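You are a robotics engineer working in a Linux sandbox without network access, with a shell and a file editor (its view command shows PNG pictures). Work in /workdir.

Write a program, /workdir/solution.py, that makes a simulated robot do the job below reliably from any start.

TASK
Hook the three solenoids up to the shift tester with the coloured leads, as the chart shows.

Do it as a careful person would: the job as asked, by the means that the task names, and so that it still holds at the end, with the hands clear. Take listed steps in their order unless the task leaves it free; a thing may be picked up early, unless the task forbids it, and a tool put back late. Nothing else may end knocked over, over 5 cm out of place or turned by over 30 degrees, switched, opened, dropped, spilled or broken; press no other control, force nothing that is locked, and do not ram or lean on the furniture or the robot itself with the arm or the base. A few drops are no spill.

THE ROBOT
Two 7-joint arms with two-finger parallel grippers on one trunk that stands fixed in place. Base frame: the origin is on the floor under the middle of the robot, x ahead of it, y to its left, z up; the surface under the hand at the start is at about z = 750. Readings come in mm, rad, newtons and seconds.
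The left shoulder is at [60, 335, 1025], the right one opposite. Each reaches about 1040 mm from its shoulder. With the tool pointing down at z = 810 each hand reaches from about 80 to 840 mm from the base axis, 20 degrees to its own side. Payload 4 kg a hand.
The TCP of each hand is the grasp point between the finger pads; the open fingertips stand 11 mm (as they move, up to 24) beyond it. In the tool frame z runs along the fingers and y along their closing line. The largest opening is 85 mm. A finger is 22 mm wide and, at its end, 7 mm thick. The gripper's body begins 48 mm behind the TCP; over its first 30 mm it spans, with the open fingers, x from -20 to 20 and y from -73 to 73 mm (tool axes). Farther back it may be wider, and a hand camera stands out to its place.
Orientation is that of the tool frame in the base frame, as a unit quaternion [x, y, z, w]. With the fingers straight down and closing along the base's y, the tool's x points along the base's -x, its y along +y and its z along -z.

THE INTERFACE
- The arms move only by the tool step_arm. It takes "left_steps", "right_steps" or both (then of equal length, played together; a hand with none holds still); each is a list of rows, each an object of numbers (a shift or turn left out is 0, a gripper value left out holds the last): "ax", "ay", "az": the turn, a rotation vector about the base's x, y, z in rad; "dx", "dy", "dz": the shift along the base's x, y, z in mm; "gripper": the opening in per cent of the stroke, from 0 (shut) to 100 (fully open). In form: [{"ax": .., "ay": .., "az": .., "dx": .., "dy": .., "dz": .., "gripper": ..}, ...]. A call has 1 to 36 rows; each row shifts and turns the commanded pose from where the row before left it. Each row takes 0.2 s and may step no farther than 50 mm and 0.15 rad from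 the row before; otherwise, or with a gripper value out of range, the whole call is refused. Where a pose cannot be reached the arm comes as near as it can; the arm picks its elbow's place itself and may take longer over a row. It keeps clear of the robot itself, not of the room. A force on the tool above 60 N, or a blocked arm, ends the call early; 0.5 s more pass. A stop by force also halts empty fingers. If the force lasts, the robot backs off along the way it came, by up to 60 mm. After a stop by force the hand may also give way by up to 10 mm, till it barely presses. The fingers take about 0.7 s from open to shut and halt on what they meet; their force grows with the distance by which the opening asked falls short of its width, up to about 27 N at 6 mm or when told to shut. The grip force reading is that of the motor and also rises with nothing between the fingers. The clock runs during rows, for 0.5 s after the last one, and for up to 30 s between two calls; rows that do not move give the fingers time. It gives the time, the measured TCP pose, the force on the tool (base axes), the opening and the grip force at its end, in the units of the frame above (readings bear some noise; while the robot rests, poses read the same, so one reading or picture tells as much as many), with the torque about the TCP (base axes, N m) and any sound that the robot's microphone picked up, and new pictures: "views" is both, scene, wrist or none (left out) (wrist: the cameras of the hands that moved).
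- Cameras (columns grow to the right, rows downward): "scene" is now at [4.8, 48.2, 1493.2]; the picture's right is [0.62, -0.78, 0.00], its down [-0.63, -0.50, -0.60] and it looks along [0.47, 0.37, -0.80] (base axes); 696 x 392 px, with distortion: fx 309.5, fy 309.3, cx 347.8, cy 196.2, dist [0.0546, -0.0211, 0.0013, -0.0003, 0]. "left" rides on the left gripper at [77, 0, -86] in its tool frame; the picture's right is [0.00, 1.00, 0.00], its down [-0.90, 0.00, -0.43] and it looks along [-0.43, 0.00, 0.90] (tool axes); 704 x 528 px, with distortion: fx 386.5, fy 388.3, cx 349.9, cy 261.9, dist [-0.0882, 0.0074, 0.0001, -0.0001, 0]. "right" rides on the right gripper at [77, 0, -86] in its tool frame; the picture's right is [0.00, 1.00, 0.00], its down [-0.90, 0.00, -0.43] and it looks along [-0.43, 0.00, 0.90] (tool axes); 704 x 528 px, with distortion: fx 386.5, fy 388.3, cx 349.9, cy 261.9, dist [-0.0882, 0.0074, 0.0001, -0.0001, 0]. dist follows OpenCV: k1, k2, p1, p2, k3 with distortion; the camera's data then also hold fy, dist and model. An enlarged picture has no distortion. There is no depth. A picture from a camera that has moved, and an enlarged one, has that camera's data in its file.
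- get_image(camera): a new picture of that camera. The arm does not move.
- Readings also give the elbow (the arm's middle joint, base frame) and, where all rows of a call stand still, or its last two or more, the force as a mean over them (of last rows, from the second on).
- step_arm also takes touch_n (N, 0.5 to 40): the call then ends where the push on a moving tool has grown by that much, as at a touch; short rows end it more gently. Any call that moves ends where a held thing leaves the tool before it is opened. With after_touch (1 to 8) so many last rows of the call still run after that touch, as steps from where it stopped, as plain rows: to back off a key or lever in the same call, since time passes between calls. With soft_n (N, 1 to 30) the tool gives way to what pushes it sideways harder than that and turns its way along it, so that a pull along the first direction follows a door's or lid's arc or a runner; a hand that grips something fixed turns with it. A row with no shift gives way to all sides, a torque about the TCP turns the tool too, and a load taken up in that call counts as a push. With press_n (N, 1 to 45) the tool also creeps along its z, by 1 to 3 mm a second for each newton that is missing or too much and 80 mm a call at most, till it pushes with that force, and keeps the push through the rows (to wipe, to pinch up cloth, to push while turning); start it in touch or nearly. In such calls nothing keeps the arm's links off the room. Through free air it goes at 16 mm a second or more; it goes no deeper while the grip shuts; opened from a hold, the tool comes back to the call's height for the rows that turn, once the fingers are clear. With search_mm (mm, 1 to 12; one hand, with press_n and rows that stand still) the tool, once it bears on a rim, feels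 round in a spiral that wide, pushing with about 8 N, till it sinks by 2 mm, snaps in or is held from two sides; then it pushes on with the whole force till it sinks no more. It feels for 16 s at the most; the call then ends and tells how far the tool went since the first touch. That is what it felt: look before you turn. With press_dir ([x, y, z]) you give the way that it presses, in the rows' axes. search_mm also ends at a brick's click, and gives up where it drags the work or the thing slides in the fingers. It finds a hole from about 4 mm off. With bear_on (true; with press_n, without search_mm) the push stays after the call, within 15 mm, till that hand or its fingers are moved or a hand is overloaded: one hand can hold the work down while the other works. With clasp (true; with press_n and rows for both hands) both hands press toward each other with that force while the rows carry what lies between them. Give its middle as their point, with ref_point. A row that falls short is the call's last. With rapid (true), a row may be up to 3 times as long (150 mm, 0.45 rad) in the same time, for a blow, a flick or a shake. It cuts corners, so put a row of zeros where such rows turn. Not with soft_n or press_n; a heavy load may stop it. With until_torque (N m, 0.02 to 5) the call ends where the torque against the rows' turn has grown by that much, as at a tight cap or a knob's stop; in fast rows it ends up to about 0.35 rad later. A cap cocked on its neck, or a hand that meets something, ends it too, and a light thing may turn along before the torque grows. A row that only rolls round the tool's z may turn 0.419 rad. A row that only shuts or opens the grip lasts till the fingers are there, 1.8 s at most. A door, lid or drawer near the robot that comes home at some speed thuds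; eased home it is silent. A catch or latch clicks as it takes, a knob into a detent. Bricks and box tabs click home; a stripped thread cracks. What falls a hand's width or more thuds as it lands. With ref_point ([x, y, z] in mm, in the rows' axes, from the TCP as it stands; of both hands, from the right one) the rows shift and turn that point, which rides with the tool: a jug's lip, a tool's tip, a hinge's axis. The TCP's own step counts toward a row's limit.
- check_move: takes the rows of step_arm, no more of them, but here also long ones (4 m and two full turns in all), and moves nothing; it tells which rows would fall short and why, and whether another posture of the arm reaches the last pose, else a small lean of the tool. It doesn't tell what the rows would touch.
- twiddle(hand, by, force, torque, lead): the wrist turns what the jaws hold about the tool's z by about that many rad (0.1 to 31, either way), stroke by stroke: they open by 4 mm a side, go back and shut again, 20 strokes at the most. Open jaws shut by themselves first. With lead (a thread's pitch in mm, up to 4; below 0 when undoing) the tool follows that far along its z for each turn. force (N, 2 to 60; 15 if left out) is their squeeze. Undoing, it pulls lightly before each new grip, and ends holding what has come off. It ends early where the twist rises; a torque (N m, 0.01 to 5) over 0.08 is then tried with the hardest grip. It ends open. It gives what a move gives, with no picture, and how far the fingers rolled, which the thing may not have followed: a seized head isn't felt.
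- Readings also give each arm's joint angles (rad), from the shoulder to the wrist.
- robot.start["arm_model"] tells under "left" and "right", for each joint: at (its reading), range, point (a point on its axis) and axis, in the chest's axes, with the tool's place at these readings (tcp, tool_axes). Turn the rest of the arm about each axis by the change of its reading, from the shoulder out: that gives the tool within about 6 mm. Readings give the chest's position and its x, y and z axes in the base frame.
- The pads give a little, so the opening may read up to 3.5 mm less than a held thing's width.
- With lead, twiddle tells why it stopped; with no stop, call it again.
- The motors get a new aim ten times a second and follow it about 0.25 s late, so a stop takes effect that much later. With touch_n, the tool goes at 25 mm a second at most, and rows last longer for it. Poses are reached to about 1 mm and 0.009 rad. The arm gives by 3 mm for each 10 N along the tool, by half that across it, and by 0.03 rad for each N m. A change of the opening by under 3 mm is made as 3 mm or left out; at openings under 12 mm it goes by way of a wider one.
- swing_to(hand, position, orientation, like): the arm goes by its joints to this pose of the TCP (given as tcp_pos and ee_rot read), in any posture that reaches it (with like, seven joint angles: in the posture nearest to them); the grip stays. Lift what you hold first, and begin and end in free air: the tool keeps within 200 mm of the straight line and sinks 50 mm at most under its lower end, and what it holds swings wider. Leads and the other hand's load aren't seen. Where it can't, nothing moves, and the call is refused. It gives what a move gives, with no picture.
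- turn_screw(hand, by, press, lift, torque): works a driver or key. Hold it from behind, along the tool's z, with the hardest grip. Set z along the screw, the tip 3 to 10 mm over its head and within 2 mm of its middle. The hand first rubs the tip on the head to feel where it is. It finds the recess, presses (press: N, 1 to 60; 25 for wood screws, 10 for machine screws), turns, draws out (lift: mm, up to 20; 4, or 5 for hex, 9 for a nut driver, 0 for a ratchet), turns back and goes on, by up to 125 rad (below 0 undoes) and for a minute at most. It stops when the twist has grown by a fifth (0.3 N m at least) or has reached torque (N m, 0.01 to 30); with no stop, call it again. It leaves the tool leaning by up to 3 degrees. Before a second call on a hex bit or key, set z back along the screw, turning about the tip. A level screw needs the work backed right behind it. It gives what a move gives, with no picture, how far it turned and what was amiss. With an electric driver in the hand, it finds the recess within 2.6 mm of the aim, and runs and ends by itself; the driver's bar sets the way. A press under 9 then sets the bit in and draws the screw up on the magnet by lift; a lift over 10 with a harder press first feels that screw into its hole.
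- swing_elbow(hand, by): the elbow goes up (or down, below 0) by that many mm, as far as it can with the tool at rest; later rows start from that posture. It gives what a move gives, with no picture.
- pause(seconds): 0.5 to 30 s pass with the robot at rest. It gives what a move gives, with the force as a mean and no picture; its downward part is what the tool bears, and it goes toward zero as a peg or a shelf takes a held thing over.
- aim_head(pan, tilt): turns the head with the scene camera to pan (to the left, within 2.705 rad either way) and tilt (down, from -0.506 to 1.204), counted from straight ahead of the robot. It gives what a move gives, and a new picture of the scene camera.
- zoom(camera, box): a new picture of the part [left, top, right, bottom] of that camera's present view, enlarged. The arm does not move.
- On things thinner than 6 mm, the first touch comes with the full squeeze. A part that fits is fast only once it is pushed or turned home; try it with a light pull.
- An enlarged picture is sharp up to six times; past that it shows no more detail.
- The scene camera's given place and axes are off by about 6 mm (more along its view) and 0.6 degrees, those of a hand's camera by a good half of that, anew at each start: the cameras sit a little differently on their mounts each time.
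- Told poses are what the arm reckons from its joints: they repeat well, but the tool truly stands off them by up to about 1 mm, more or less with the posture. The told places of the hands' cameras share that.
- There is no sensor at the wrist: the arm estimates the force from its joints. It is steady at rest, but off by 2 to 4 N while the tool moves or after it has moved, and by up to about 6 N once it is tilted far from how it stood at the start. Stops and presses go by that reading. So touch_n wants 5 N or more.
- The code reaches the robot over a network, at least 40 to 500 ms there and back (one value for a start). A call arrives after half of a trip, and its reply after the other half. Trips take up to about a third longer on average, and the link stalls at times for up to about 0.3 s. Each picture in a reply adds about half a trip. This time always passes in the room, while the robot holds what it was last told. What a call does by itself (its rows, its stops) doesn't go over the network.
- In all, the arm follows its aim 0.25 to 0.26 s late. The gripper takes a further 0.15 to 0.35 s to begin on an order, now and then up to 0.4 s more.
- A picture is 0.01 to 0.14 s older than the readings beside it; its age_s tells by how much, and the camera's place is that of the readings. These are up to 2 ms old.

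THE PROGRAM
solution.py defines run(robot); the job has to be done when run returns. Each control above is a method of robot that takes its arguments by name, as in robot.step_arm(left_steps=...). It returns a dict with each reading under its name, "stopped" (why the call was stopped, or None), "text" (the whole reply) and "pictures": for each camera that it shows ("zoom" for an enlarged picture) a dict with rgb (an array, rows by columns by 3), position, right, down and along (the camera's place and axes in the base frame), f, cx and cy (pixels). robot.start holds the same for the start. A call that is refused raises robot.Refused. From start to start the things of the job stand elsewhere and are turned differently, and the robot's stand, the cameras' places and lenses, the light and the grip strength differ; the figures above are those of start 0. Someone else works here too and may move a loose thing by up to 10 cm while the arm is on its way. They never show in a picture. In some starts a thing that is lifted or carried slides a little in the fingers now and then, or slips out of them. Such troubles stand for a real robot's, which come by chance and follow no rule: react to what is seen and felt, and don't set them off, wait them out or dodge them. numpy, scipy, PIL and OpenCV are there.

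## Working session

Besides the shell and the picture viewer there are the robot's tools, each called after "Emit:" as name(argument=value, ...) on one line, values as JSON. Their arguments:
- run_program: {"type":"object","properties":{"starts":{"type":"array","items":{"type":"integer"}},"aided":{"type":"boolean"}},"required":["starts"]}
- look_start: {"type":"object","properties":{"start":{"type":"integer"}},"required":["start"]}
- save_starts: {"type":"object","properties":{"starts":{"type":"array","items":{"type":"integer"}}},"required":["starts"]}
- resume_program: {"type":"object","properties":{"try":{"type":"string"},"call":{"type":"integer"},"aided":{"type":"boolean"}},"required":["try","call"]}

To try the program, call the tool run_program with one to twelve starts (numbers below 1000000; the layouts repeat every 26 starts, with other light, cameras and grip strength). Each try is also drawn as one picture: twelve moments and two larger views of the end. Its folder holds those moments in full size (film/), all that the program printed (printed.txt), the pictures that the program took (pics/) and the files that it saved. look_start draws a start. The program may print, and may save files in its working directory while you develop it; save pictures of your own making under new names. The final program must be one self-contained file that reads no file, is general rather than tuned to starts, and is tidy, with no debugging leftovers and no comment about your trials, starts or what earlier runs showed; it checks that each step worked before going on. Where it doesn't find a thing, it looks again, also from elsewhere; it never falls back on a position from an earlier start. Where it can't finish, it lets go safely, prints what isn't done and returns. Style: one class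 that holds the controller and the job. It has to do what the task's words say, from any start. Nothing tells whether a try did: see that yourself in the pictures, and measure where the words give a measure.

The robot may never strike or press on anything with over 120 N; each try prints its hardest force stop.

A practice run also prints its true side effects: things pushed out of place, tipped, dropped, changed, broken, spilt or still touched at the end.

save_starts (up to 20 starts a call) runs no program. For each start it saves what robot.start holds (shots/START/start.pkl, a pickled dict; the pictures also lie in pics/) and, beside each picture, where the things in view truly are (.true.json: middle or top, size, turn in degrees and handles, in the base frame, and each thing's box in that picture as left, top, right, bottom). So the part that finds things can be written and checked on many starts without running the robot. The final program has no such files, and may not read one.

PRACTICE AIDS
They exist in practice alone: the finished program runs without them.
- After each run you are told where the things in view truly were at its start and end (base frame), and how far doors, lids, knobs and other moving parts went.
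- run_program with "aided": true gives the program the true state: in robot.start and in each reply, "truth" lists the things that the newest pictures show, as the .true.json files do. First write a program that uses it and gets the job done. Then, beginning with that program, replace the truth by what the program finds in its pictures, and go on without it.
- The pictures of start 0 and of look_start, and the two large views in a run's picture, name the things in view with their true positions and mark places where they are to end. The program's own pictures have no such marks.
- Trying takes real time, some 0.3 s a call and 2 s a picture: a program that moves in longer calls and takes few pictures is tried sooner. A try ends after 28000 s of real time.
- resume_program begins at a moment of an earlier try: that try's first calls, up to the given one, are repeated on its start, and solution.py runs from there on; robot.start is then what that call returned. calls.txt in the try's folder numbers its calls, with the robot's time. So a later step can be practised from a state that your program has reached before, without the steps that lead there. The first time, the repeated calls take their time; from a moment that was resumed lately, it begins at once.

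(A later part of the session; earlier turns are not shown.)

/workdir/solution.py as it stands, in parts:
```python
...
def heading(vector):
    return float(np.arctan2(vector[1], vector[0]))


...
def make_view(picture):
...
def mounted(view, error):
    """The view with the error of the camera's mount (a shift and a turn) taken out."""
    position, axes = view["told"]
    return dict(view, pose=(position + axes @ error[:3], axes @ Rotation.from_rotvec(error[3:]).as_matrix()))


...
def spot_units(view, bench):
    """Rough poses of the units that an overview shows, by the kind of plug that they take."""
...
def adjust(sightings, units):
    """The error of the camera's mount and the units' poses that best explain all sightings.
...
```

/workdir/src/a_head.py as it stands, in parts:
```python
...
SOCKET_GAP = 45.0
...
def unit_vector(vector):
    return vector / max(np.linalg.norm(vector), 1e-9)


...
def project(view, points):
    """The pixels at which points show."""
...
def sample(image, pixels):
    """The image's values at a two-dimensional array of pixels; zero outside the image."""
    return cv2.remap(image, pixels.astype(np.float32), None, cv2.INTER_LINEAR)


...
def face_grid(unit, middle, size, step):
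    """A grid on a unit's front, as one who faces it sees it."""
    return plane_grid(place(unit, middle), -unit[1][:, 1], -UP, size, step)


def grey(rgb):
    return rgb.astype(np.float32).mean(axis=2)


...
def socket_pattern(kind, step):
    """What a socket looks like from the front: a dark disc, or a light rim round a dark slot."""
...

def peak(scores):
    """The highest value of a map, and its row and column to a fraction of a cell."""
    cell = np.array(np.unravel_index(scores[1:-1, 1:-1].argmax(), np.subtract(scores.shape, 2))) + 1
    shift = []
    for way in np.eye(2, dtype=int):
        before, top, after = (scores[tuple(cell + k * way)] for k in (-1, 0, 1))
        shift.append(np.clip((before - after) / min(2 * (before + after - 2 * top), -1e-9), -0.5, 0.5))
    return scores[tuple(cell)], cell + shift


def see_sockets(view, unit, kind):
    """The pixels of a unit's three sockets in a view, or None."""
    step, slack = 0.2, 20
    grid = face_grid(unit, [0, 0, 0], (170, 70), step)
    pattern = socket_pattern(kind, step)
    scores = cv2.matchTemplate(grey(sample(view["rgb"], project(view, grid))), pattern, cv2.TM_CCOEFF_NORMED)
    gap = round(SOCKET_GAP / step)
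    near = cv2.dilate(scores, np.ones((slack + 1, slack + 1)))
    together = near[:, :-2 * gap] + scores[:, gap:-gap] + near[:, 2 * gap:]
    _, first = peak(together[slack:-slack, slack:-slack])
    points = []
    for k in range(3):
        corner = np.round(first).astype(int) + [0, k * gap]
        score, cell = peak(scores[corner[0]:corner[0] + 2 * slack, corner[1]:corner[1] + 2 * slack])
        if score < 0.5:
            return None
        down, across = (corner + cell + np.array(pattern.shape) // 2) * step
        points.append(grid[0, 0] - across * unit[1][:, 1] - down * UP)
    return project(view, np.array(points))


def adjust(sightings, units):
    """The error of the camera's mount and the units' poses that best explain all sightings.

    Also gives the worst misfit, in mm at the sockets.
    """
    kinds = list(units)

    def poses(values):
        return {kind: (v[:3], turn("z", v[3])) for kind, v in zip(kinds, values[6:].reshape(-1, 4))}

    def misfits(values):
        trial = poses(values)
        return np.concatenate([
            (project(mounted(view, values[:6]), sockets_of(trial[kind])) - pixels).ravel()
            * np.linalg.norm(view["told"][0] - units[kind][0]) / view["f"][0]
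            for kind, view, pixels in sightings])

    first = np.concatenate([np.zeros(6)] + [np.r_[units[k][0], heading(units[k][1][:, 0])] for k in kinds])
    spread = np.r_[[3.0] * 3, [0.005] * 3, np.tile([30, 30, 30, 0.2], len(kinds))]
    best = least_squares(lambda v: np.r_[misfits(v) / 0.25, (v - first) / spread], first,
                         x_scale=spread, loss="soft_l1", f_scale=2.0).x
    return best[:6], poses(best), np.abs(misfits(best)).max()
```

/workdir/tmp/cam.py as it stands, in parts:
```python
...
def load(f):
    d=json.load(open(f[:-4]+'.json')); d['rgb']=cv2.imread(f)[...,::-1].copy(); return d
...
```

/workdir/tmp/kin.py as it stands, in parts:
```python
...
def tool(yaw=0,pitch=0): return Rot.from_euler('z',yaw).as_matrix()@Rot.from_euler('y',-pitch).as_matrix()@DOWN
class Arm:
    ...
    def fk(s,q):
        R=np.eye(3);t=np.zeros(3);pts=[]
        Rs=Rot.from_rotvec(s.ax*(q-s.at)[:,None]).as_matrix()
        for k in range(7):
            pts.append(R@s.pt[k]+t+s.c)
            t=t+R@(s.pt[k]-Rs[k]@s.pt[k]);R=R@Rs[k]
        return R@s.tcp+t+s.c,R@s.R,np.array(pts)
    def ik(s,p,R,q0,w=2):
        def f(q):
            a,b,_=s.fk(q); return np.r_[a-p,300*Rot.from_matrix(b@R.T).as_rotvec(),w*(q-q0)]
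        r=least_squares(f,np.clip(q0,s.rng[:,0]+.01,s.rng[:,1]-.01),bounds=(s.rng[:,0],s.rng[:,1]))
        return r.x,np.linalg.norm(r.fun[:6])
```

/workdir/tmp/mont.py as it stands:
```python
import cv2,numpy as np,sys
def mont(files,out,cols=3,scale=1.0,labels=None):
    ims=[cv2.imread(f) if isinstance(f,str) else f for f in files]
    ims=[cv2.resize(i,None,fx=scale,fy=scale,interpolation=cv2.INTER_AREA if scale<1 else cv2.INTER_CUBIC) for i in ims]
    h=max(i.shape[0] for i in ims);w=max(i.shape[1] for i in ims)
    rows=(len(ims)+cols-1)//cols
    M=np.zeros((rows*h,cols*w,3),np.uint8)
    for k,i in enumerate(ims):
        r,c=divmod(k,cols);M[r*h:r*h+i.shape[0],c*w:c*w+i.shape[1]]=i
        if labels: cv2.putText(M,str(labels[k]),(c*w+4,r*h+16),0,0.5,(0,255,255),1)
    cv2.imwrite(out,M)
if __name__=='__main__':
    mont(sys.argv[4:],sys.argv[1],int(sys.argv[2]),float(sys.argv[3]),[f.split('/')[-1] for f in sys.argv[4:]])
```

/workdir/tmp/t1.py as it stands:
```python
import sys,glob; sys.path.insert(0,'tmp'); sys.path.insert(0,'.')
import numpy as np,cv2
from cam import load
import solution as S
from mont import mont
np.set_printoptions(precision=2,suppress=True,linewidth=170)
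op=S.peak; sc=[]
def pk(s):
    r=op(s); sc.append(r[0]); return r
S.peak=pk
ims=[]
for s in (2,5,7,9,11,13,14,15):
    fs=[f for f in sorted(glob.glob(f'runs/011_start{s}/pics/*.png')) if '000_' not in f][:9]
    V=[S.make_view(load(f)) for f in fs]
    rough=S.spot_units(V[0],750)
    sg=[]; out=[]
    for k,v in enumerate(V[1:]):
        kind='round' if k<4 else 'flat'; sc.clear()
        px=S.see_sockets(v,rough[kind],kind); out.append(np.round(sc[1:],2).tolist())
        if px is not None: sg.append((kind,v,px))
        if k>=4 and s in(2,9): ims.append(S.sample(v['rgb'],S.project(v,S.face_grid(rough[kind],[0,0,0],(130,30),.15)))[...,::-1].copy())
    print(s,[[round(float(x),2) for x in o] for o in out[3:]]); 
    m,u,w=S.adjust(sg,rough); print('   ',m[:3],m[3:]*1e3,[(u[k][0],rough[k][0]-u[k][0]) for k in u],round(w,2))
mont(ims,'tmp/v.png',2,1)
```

View /workdir/tmp/v.png

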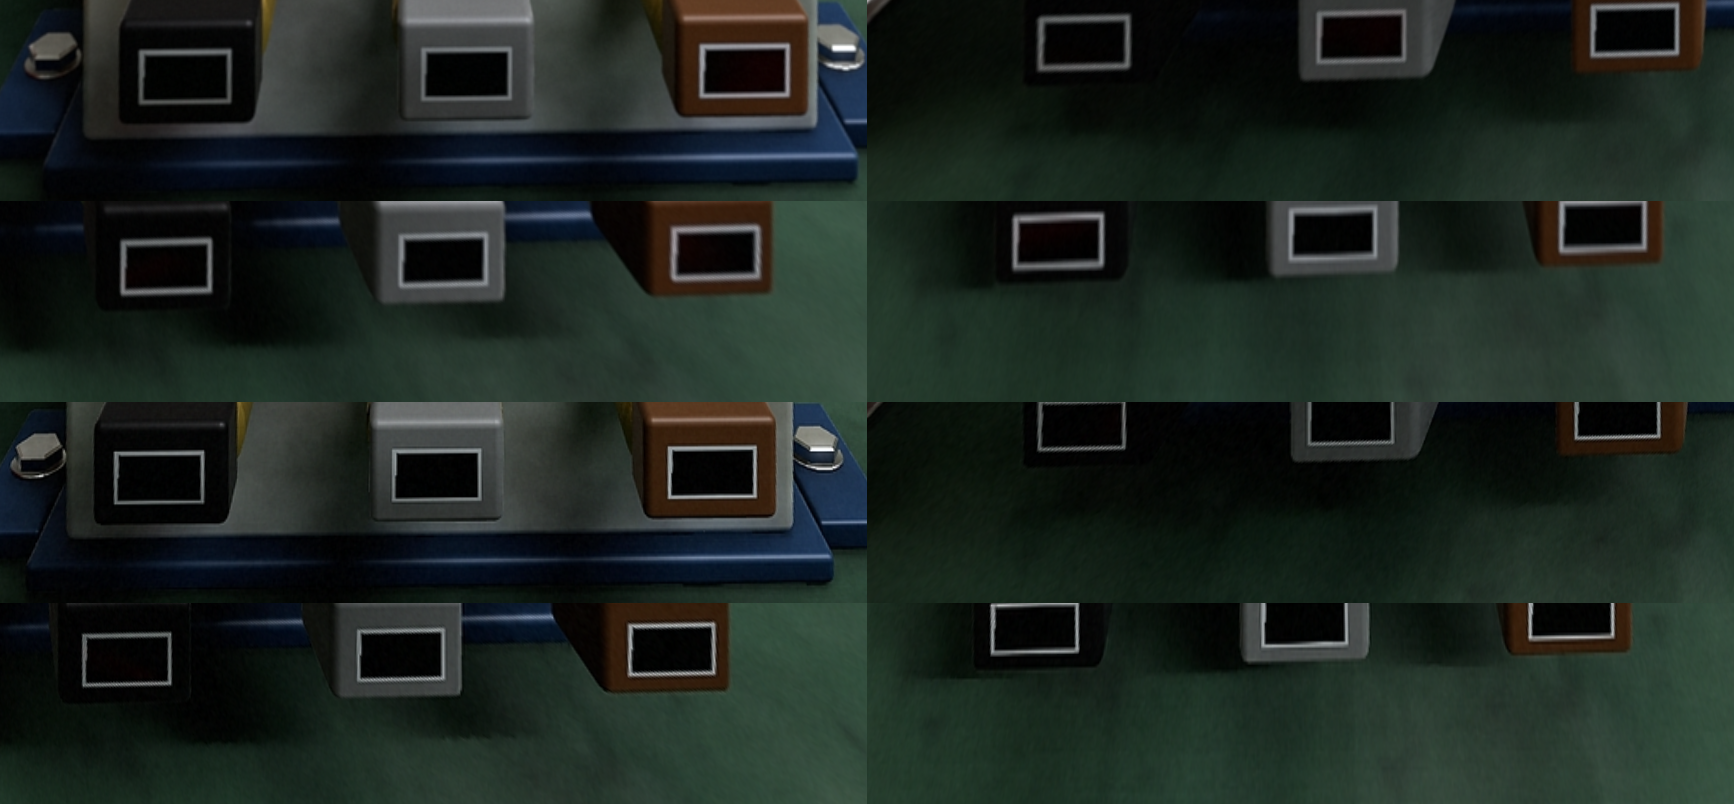

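```bash
cd /workdir; python3 - <<'E'
import sys,cv2,numpy as np
sys.path.insert(0,'tmp')
from mont import mont
def g(f,b,s,gam=.5):
    im=cv2.imread(f)[::-1,::-1][b[1]:b[3],b[0]:b[2]]
    return cv2.resize((255*(im/255.)**gam).astype('u1'),None,fx=s,fy=s,interpolation=cv2.INTER_CUBIC)
mont([g('runs/004_start0/pics/006_zoom.png',(400,270,620,420),3),g('runs/004_start0/pics/016_zoom.png',(270,160,490,310),3),g('runs/004_start0/pics/005_zoom.png',(440,360,550,435+0),6),g('runs/011_start9/pics/017_zoom.png',(110,310,220,385),6)],'tmp/v.png',2,1)
E
```

```text
(no output)
```

View /workdir/tmp/v.png

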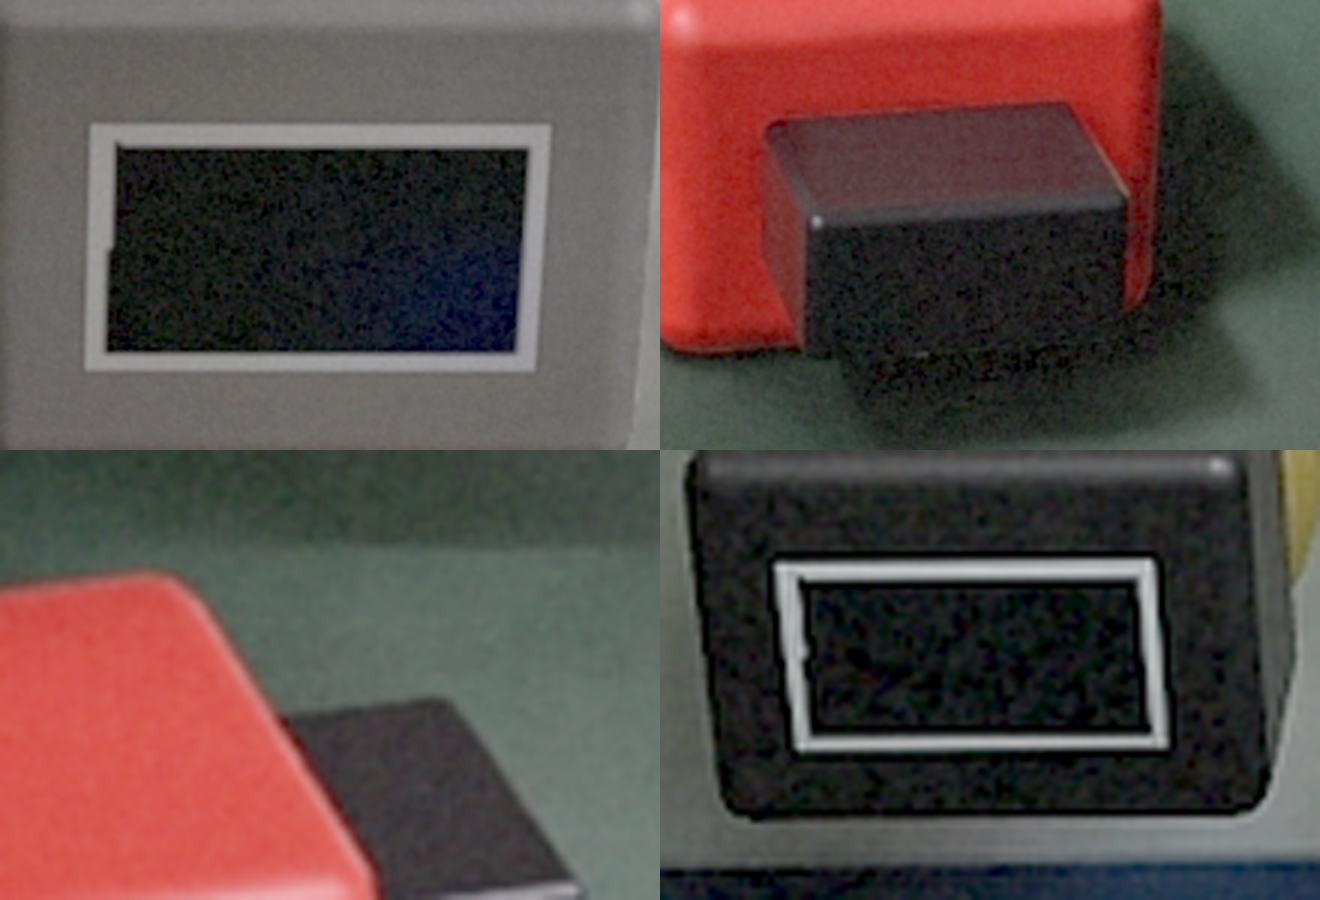

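```bash
cd /workdir; cat tmp/kin.py; python3 - <<'E'
import pickle,numpy as np
for s in range(0,26,3):
    st=pickle.load(open(f'shots/{s}/start.pkl','rb')); print(s,st['chest position'],st['left_tcp_pos'],st['left_joint angles'],st['right_tcp_pos'])
E
```

```text
import numpy as np,pickle
from scipy.spatial.transform import Rotation as Rot
from scipy.optimize import least_squares
DOWN=np.diag([-1.,1,-1])
def tool(yaw=0,pitch=0): return Rot.from_euler('z',yaw).as_matrix()@Rot.from_euler('y',-pitch).as_matrix()@DOWN
class Arm:
    def __init__(s,start,h='left'):
        m=start['arm_model'][h]; s.at=np.array(m['at']); s.rng=np.array(m['range']); s.pt=np.array(m['point']); s.ax=np.array(m['axis']); s.tcp=np.array(m['tcp']); s.R=np.array(m['tool_axes']).T; s.c=np.array(start['chest position'])
    def fk(s,q):
        R=np.eye(3);t=np.zeros(3);pts=[]
        Rs=Rot.from_rotvec(s.ax*(q-s.at)[:,None]).as_matrix()
        for k in range(7):
            pts.append(R@s.pt[k]+t+s.c)
            t=t+R@(s.pt[k]-Rs[k]@s.pt[k]);R=R@Rs[k]
        return R@s.tcp+t+s.c,R@s.R,np.array(pts)
    def ik(s,p,R,q0,w=2):
        def f(q):
            a,b,_=s.fk(q); return np.r_[a-p,300*Rot.from_matrix(b@R.T).as_rotvec(),w*(q-q0)]
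        r=least_squares(f,np.clip(q0,s.rng[:,0]+.01,s.rng[:,1]-.01),bounds=(s.rng[:,0],s.rng[:,1]))
        return r.x,np.linalg.norm(r.fun[:6])
0 [0.0, 0.1, 1024.7] [412.6, 468.0, 1140.4] [0.082, 0.157, 0.565, 1.405, -0.087, 1.602, -2.667] [369.7, 68.8, 1048.8]
3 [0.1, -0.0, 1024.8] [357.7, 520.7, 1113.3] [-0.157, 0.091, 0.468, 1.555, -0.04, 1.506, -2.515] [375.6, 22.8, 1107.6]
6 [0.1, 0.2, 1024.7] [399.7, 483.4, 1110.3] [0.073, 0.147, 0.599, 1.515, -0.082, 1.506, -2.616] [516.1, -464.4, 1045.6]
9 [-0.1, 0.1, 1024.8] [388.5, 550.5, 1113.8] [-0.192, 0.201, 0.515, 1.435, -0.099, 1.531, -2.44] [371.5, 58.4, 1097.4]
12 [0.2, -0.1, 1024.8] [485.6, 574.7, 1039.8] [-0.091, 0.497, 0.726, 1.323, -0.325, 1.436, -2.344] [518.2, -454.9, 1081.0]
15 [0.3, 0.1, 1024.9] [388.7, 491.8, 1139.9] [-0.098, 0.122, 0.428, 1.435, -0.051, 1.595, -2.621] [375.7, 1.0, 1072.5]
18 [-0.1, 0.0, 1024.8] [384.5, 496.0, 1132.3] [-0.087, 0.117, 0.452, 1.468, -0.051, 1.569, -2.602] [369.3, 71.8, 1100.1]
21 [0.1, -0.0, 1024.8] [475.4, 523.1, 1040.2] [0.002, 0.405, 0.668, 1.44, -0.255, 1.384, -2.471] [373.5, 44.4, 1009.7]
24 [0.0, -0.1, 1024.9] [440.2, 446.2, 1114.2] [0.592, 0.356, 1.299, 1.442, -0.34, 1.599, -2.463] [376.6, 0.3, 1064.5]
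```

```bash
cd /workdir; python3 - <<'E'
import sys,pickle,numpy as np
sys.path.insert(0,'tmp')
from kin import *
np.set_printoptions(precision=2,suppress=True,linewidth=170)
A=Arm(pickle.load(open('shots/0/start.pkl','rb')))
for p,l in (((450,420,1080),.52),((480,380,1000),.26),((500,350,1050),.26),((480,380,1080),.26),((500,400,1080),.52)):
  for q0 in ([-.6,.8,-.9,1.6,-2.2,-1.1,-.4],[-.3,.6,-.5,1.6,-2.5,-.9,-.4]):
    q,e=A.ik(np.array(p,float),tool(0,l),np.array(q0),w=.5); print(p,l,q,round(e,1),A.fk(q)[2][3])
E
```

```text
(450, 420, 1080) 0.52 [-1.58  0.72 -2.07  1.97 -2.2  -1.15 -0.68] 0.0 [  41.48  604.33 1343.67]
(450, 420, 1080) 0.52 [-1.67  0.63 -2.02  1.96 -2.31 -1.04 -0.56] 0.0 [  20.55  570.01 1368.46]
(480, 380, 1000) 0.26 [-1.12  0.46 -1.36  1.86 -2.55 -0.98 -0.44] 0.0 [ 128.4   496.81 1405.12]
(480, 380, 1000) 0.26 [-0.66  0.2  -0.61  1.87 -3.02 -0.85  0.01] 0.0 [ 118.36  383.87 1438.  ]
(500, 350, 1050) 0.26 [-1.01  0.41 -1.34  1.7  -2.62 -1.12 -0.43] 0.0 [ 138.54  474.19 1412.34]
(500, 350, 1050) 0.26 [-0.56  0.19 -0.6   1.71 -3.01 -1.02 -0.07] 0.0 [ 120.12  375.59 1438.74]
(480, 380, 1080) 0.26 [-1.21  0.45 -1.55  1.67 -2.59 -1.23 -0.4 ] 0.0 [ 111.07  500.05 1406.45]
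(480, 380, 1080) 0.26 [-0.81  0.14 -0.76  1.67 -3.05 -1.11  0.04] 0.0 [  92.38  374.52 1441.96]
(500, 400, 1080) 0.52 [-1.44  0.59 -1.84  1.87 -2.28 -1.02 -0.61] 0.0 [  76.68  559.41 1377.4 ]
(500, 400, 1080) 0.52 [-1.53  0.43 -1.73  1.87 -2.51 -0.87 -0.4 ] 0.0 [  54.16  498.86 1410.37]
```

```bash
cd /workdir; python3 - <<'E'
import sys,pickle,numpy as np
sys.path.insert(0,'tmp')
from kin import *
np.set_printoptions(precision=2,suppress=True,linewidth=170)
A=Arm(pickle.load(open('shots/0/start.pkl','rb')))
for p,l in (((520,400,1030),.26),((500,380,1000),.26),((540,400,1080),.26)):
  for j5 in (-2.2,-2.4):
    def f(q):
        a,b,_=A.fk(q); return np.r_[a-p,300*Rot.from_matrix(b@tool(0,l).T).as_rotvec(),100*(q[4]-j5)]
    q=least_squares(f,[-.6,.8,-.9,1.6,-2.2,-1.1,-.4]).x; print(p,l,q.round(2).tolist(),A.fk(q)[2][3])
E
python3 - <<'E'
s=open('/workdir/src/a_head.py').read()
a=s.index('def see_sockets'); b=s.index('def adjust')
s=s[:a]+'''def match_socket(view, unit, kind, size):
    """How well each place on a unit's front looks like a socket, with the grid of those places."""
    step = 0.2
    pattern = socket_pattern(kind, step)
    grid = face_grid(unit, [0, 0, 0], size, step)
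    scores = cv2.matchTemplate(grey(sample(view["rgb"], project(view, grid))), pattern, cv2.TM_CCOEFF_NORMED)
    rows, columns = np.array(pattern.shape) // 2
    return scores, grid[rows:-rows, columns:-columns]


def peak(scores, grid):
    """The highest score, and its place in the grid to a fraction of a cell."""
    cell = np.array(np.unravel_index(scores[1:-1, 1:-1].argmax(), np.subtract(scores.shape, 2))) + 1
    point = grid[tuple(cell)]
    for way in np.eye(2, dtype=int):
        before, top, after = (scores[tuple(cell + k * way)] for k in (-1, 0, 1))
        share = np.clip((before - after) / min(2 * (before + after - 2 * top), -1e-9), -0.5, 0.5)
        point = point + share * (grid[tuple(way)] - grid[0, 0])
    return scores[tuple(cell)], point


def see_sockets(view, unit, kind):
    """The pixels of a unit's three sockets in a view, or None."""
    ray = unit_vector(unit[0] - view["pose"][0])
    slack, gap = 20, round(SOCKET_GAP / 0.2)
    matches = []
    for depth in range(-24, 25, 8):
        scores, grid = match_socket(view, (unit[0] + depth * ray, unit[1]), kind, (170, 100))
        near = cv2.dilate(scores, np.ones((slack + 1, slack + 1)))
        together = (near[:, :-2 * gap] + scores[:, gap:-gap] + near[:, 2 * gap:])[slack:-slack, slack:-slack]
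        top, left = np.unravel_index(together.argmax(), together.shape)
        windows = [np.s_[top:top + 2 * slack, left + k * gap:left + k * gap + 2 * slack] for k in range(3)]
        matches.append(list(zip(*(peak(scores[window], grid[window]) for window in windows))))
    scores, points = max(matches, key=lambda match: sum(match[0]))
    return project(view, np.array(points)) if min(scores) > 0.6 else None


'''+s[b:]
a=s.index('def peak(scores):'); b=s.index('def match_socket')
s=s[:a]+s[b:]
open('/workdir/src/a_head.py','w').write(s)
E
cat src/a_head.py src/d_job.py > solution.py; time python3 tmp/t1.py 2>&1 | grep '^   '
```

```text
(520, 400, 1030) 0.26 [-1.06, 0.79, -1.66, 1.67, -2.2, -1.36, -0.66] [ 191.92  592.69 1326.15]
(520, 400, 1030) 0.26 [-1.07, 0.61, -1.45, 1.67, -2.4, -1.19, -0.5] [ 164.08  543.77 1372.14]
(500, 380, 1000) 0.26 [-1.07, 0.76, -1.63, 1.81, -2.2, -1.25, -0.75] [ 185.63  586.22 1334.3 ]
(500, 380, 1000) 0.26 [-1.07, 0.58, -1.43, 1.81, -2.4, -1.07, -0.57] [ 158.01  533.14 1380.18]
(540, 400, 1080) 0.26 [-0.99, 0.79, -1.71, 1.49, -2.2, -1.51, -0.61] [ 210.52  583.23 1325.54]
(540, 400, 1080) 0.26 [-1.01, 0.63, -1.49, 1.49, -2.4, -1.36, -0.46] [ 179.67  541.27 1368.64]
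    px=S.see_sockets(v,rough[kind],kind); out.append(np.round(sc[1:],2).tolist())
    matches.append(list(zip(*(peak(scores[window], grid[window]) for window in windows))))
                        ~~~^^^^^^^^^^^^^^^^^^^^^^^^^^^^^^^^^^^^^^^^^^^^^^^^^^^^^^^^^^^^^
    matches.append(list(zip(*(peak(scores[window], grid[window]) for window in windows))))
                              ~~~~^^^^^^^^^^^^^^^^^^^^^^^^^^^^^^
real	0m1.873s
user	0m1.507s
sys	0m0.286s
```

```bash
cd /workdir; cat > tmp/common.py <<'E'
import sys,glob,pickle,os,json; sys.path.insert(0,'/workdir/tmp'); sys.path.insert(0,'/workdir')
import numpy as np,cv2
from cam import load
import solution as S
from mont import mont
np.set_printoptions(precision=2,suppress=True,linewidth=170)
def files(d): return [f for f in sorted(glob.glob(f'{d}/pics/*.png')) if '000_' not in f]
E
cat > tmp/t1.py <<'E'
from common import *
ims=[];C={}
for s in (2,5,7,9,11,13,14,15):
    V=[S.make_view(load(f)) for f in files(f'runs/011_start{s}')[:9]]
    rough=S.spot_units(V[0],750)
    sg=[]
    for k,v in enumerate(V[1:]):
        kind='round' if k<4 else 'flat'
        px=S.see_sockets(v,rough[kind],kind)
        if px is not None: sg.append((kind,v,px))
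    m,u,w=S.adjust(sg,rough); print(s,len(sg),m[:3],m[3:]*1e3,[(u[k][0],round(S.heading(u[k][1][:,0]),3)) for k in u],round(w,2))
    C[s]=(m,u)
    if s in (2,13):
      for k in (1,2,3): ims.append(S.sample(V[k]['rgb'],S.project(S.mounted(V[k],m),S.face_grid(u['round'],[0,0,20],(150,60),.25)))[...,::-1].copy())
      for k in (5,6,7): ims.append(S.sample(V[k]['rgb'],S.project(S.mounted(V[k],m),S.face_grid(u['flat'],[55,0,20],(150,60),.25)))[...,::-1].copy())
pickle.dump(C,open('tmp/cal11.pkl','wb'))
from cam import grid
mont([grid(i,.25,10) for i in ims],'tmp/v.png',3,1)
E
time python3 tmp/t1.py
```

```text
2 8 [ 3.06  0.24 -6.1 ] [ 0.18 -0.   -2.01] [(array([659.45, 444.53, 796.72]), -0.002), (array([658.83, 214.67, 796.85]), -0.003)] 0.12
5 8 [3.23 2.32 0.52] [-1.09  5.02  0.38] [(array([659.67, 444.44, 795.49]), -0.007), (array([658.76, 214.61, 796.07]), -0.008)] 0.78
7 8 [  1.12  -0.04 -10.26] [ 2.39 -0.45  2.41] [(array([660.09, 443.83, 798.05]), 0.003), (array([659.49, 213.82, 798.17]), 0.001)] 0.41
9 8 [ 3.72  2.24 -5.5 ] [-1.76  2.5   0.13] [(array([709.38, 545.08, 797.49]), -0.008), (array([709.09, 315.23, 797.34]), -0.009)] 0.19
11 8 [ 0.1  -0.53 -3.2 ] [2.42 3.01 1.5 ] [(array([660.  , 445.44, 797.01]), -0.002), (array([659.37, 215.55, 796.94]), -0.004)] 0.35
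13 8 [-0.13 -3.1   5.74] [0.19 0.36 0.93] [(array([659.12, 445.62, 796.33]), 0.001), (array([658.5 , 215.65, 796.53]), -0.0)] 0.23
14 8 [-1.72 -0.1   0.96] [ 0.43 -3.77  1.27] [(array([710.52, 443.72, 798.32]), 0.002), (array([709.62, 213.84, 798.38]), 0.0)] 0.33
15 8 [-0.55  1.63  1.98] [-3.97 -1.79  1.19] [(array([659.29, 445.06, 796.87]), 0.009), (array([658.89, 215.29, 797.1 ]), 0.008)] 0.29
real	1m10.487s
user	0m58.134s
sys	0m10.872s
```

View /workdir/tmp/v.png

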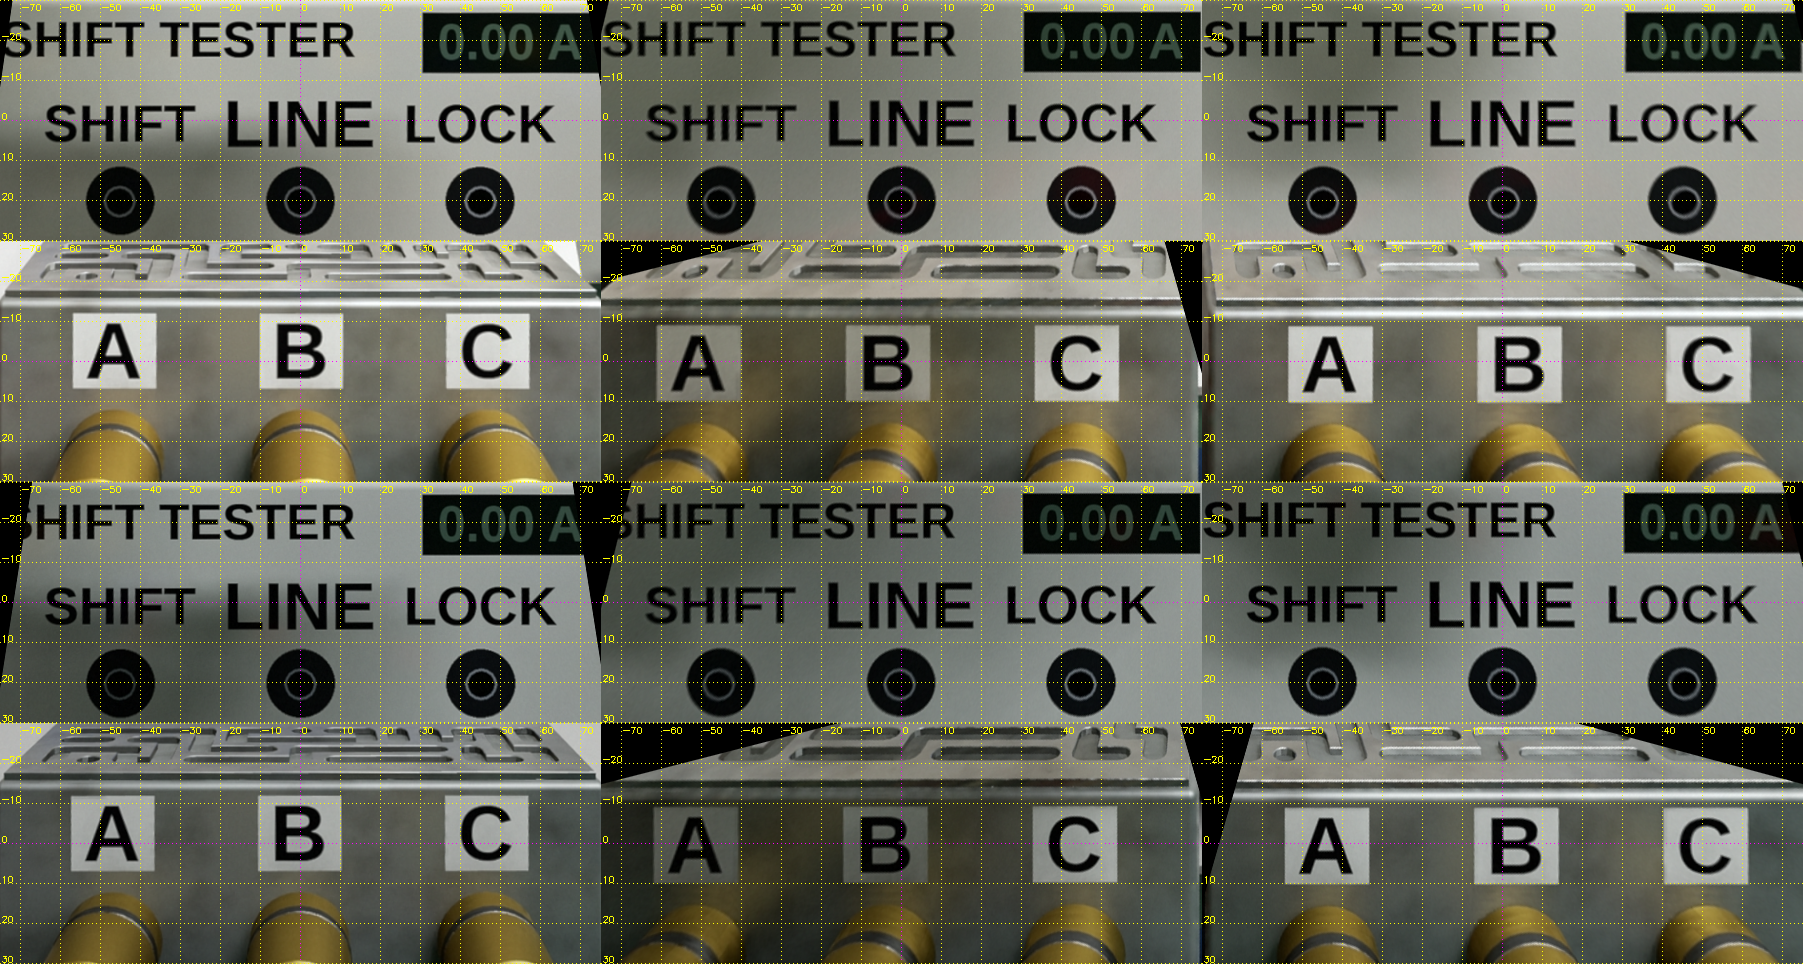

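```bash
cd /workdir; python3 - <<'E'
import sys; sys.path.insert(0,'tmp')
from common import *
ims=[];lab=[]
for s in (7,9,11,13,14,15):
    fs=[f for f in files(f'runs/011_start{s}') if 'zoom' in f][-6:]
    ims+=[cv2.imread(f)[::-1,::-1].copy() for f in fs]; lab+=[f'{s} '+f[-12:] for f in fs]
mont(ims,'tmp/v.png',6,.42,lab)
ims=[];lab=[]
for s in (7,9,14):
    fs=[f for f in files(f'runs/011_start{s}') if 'left' in f][-3:]
    ims+=[cv2.imread(f)[::-1,::-1].copy() for f in fs]; lab+=[f'{s} '+f[-12:] for f in fs]
mont(ims,'tmp/v1.png',3,.7,lab)
E
```

```text
(no output)
```

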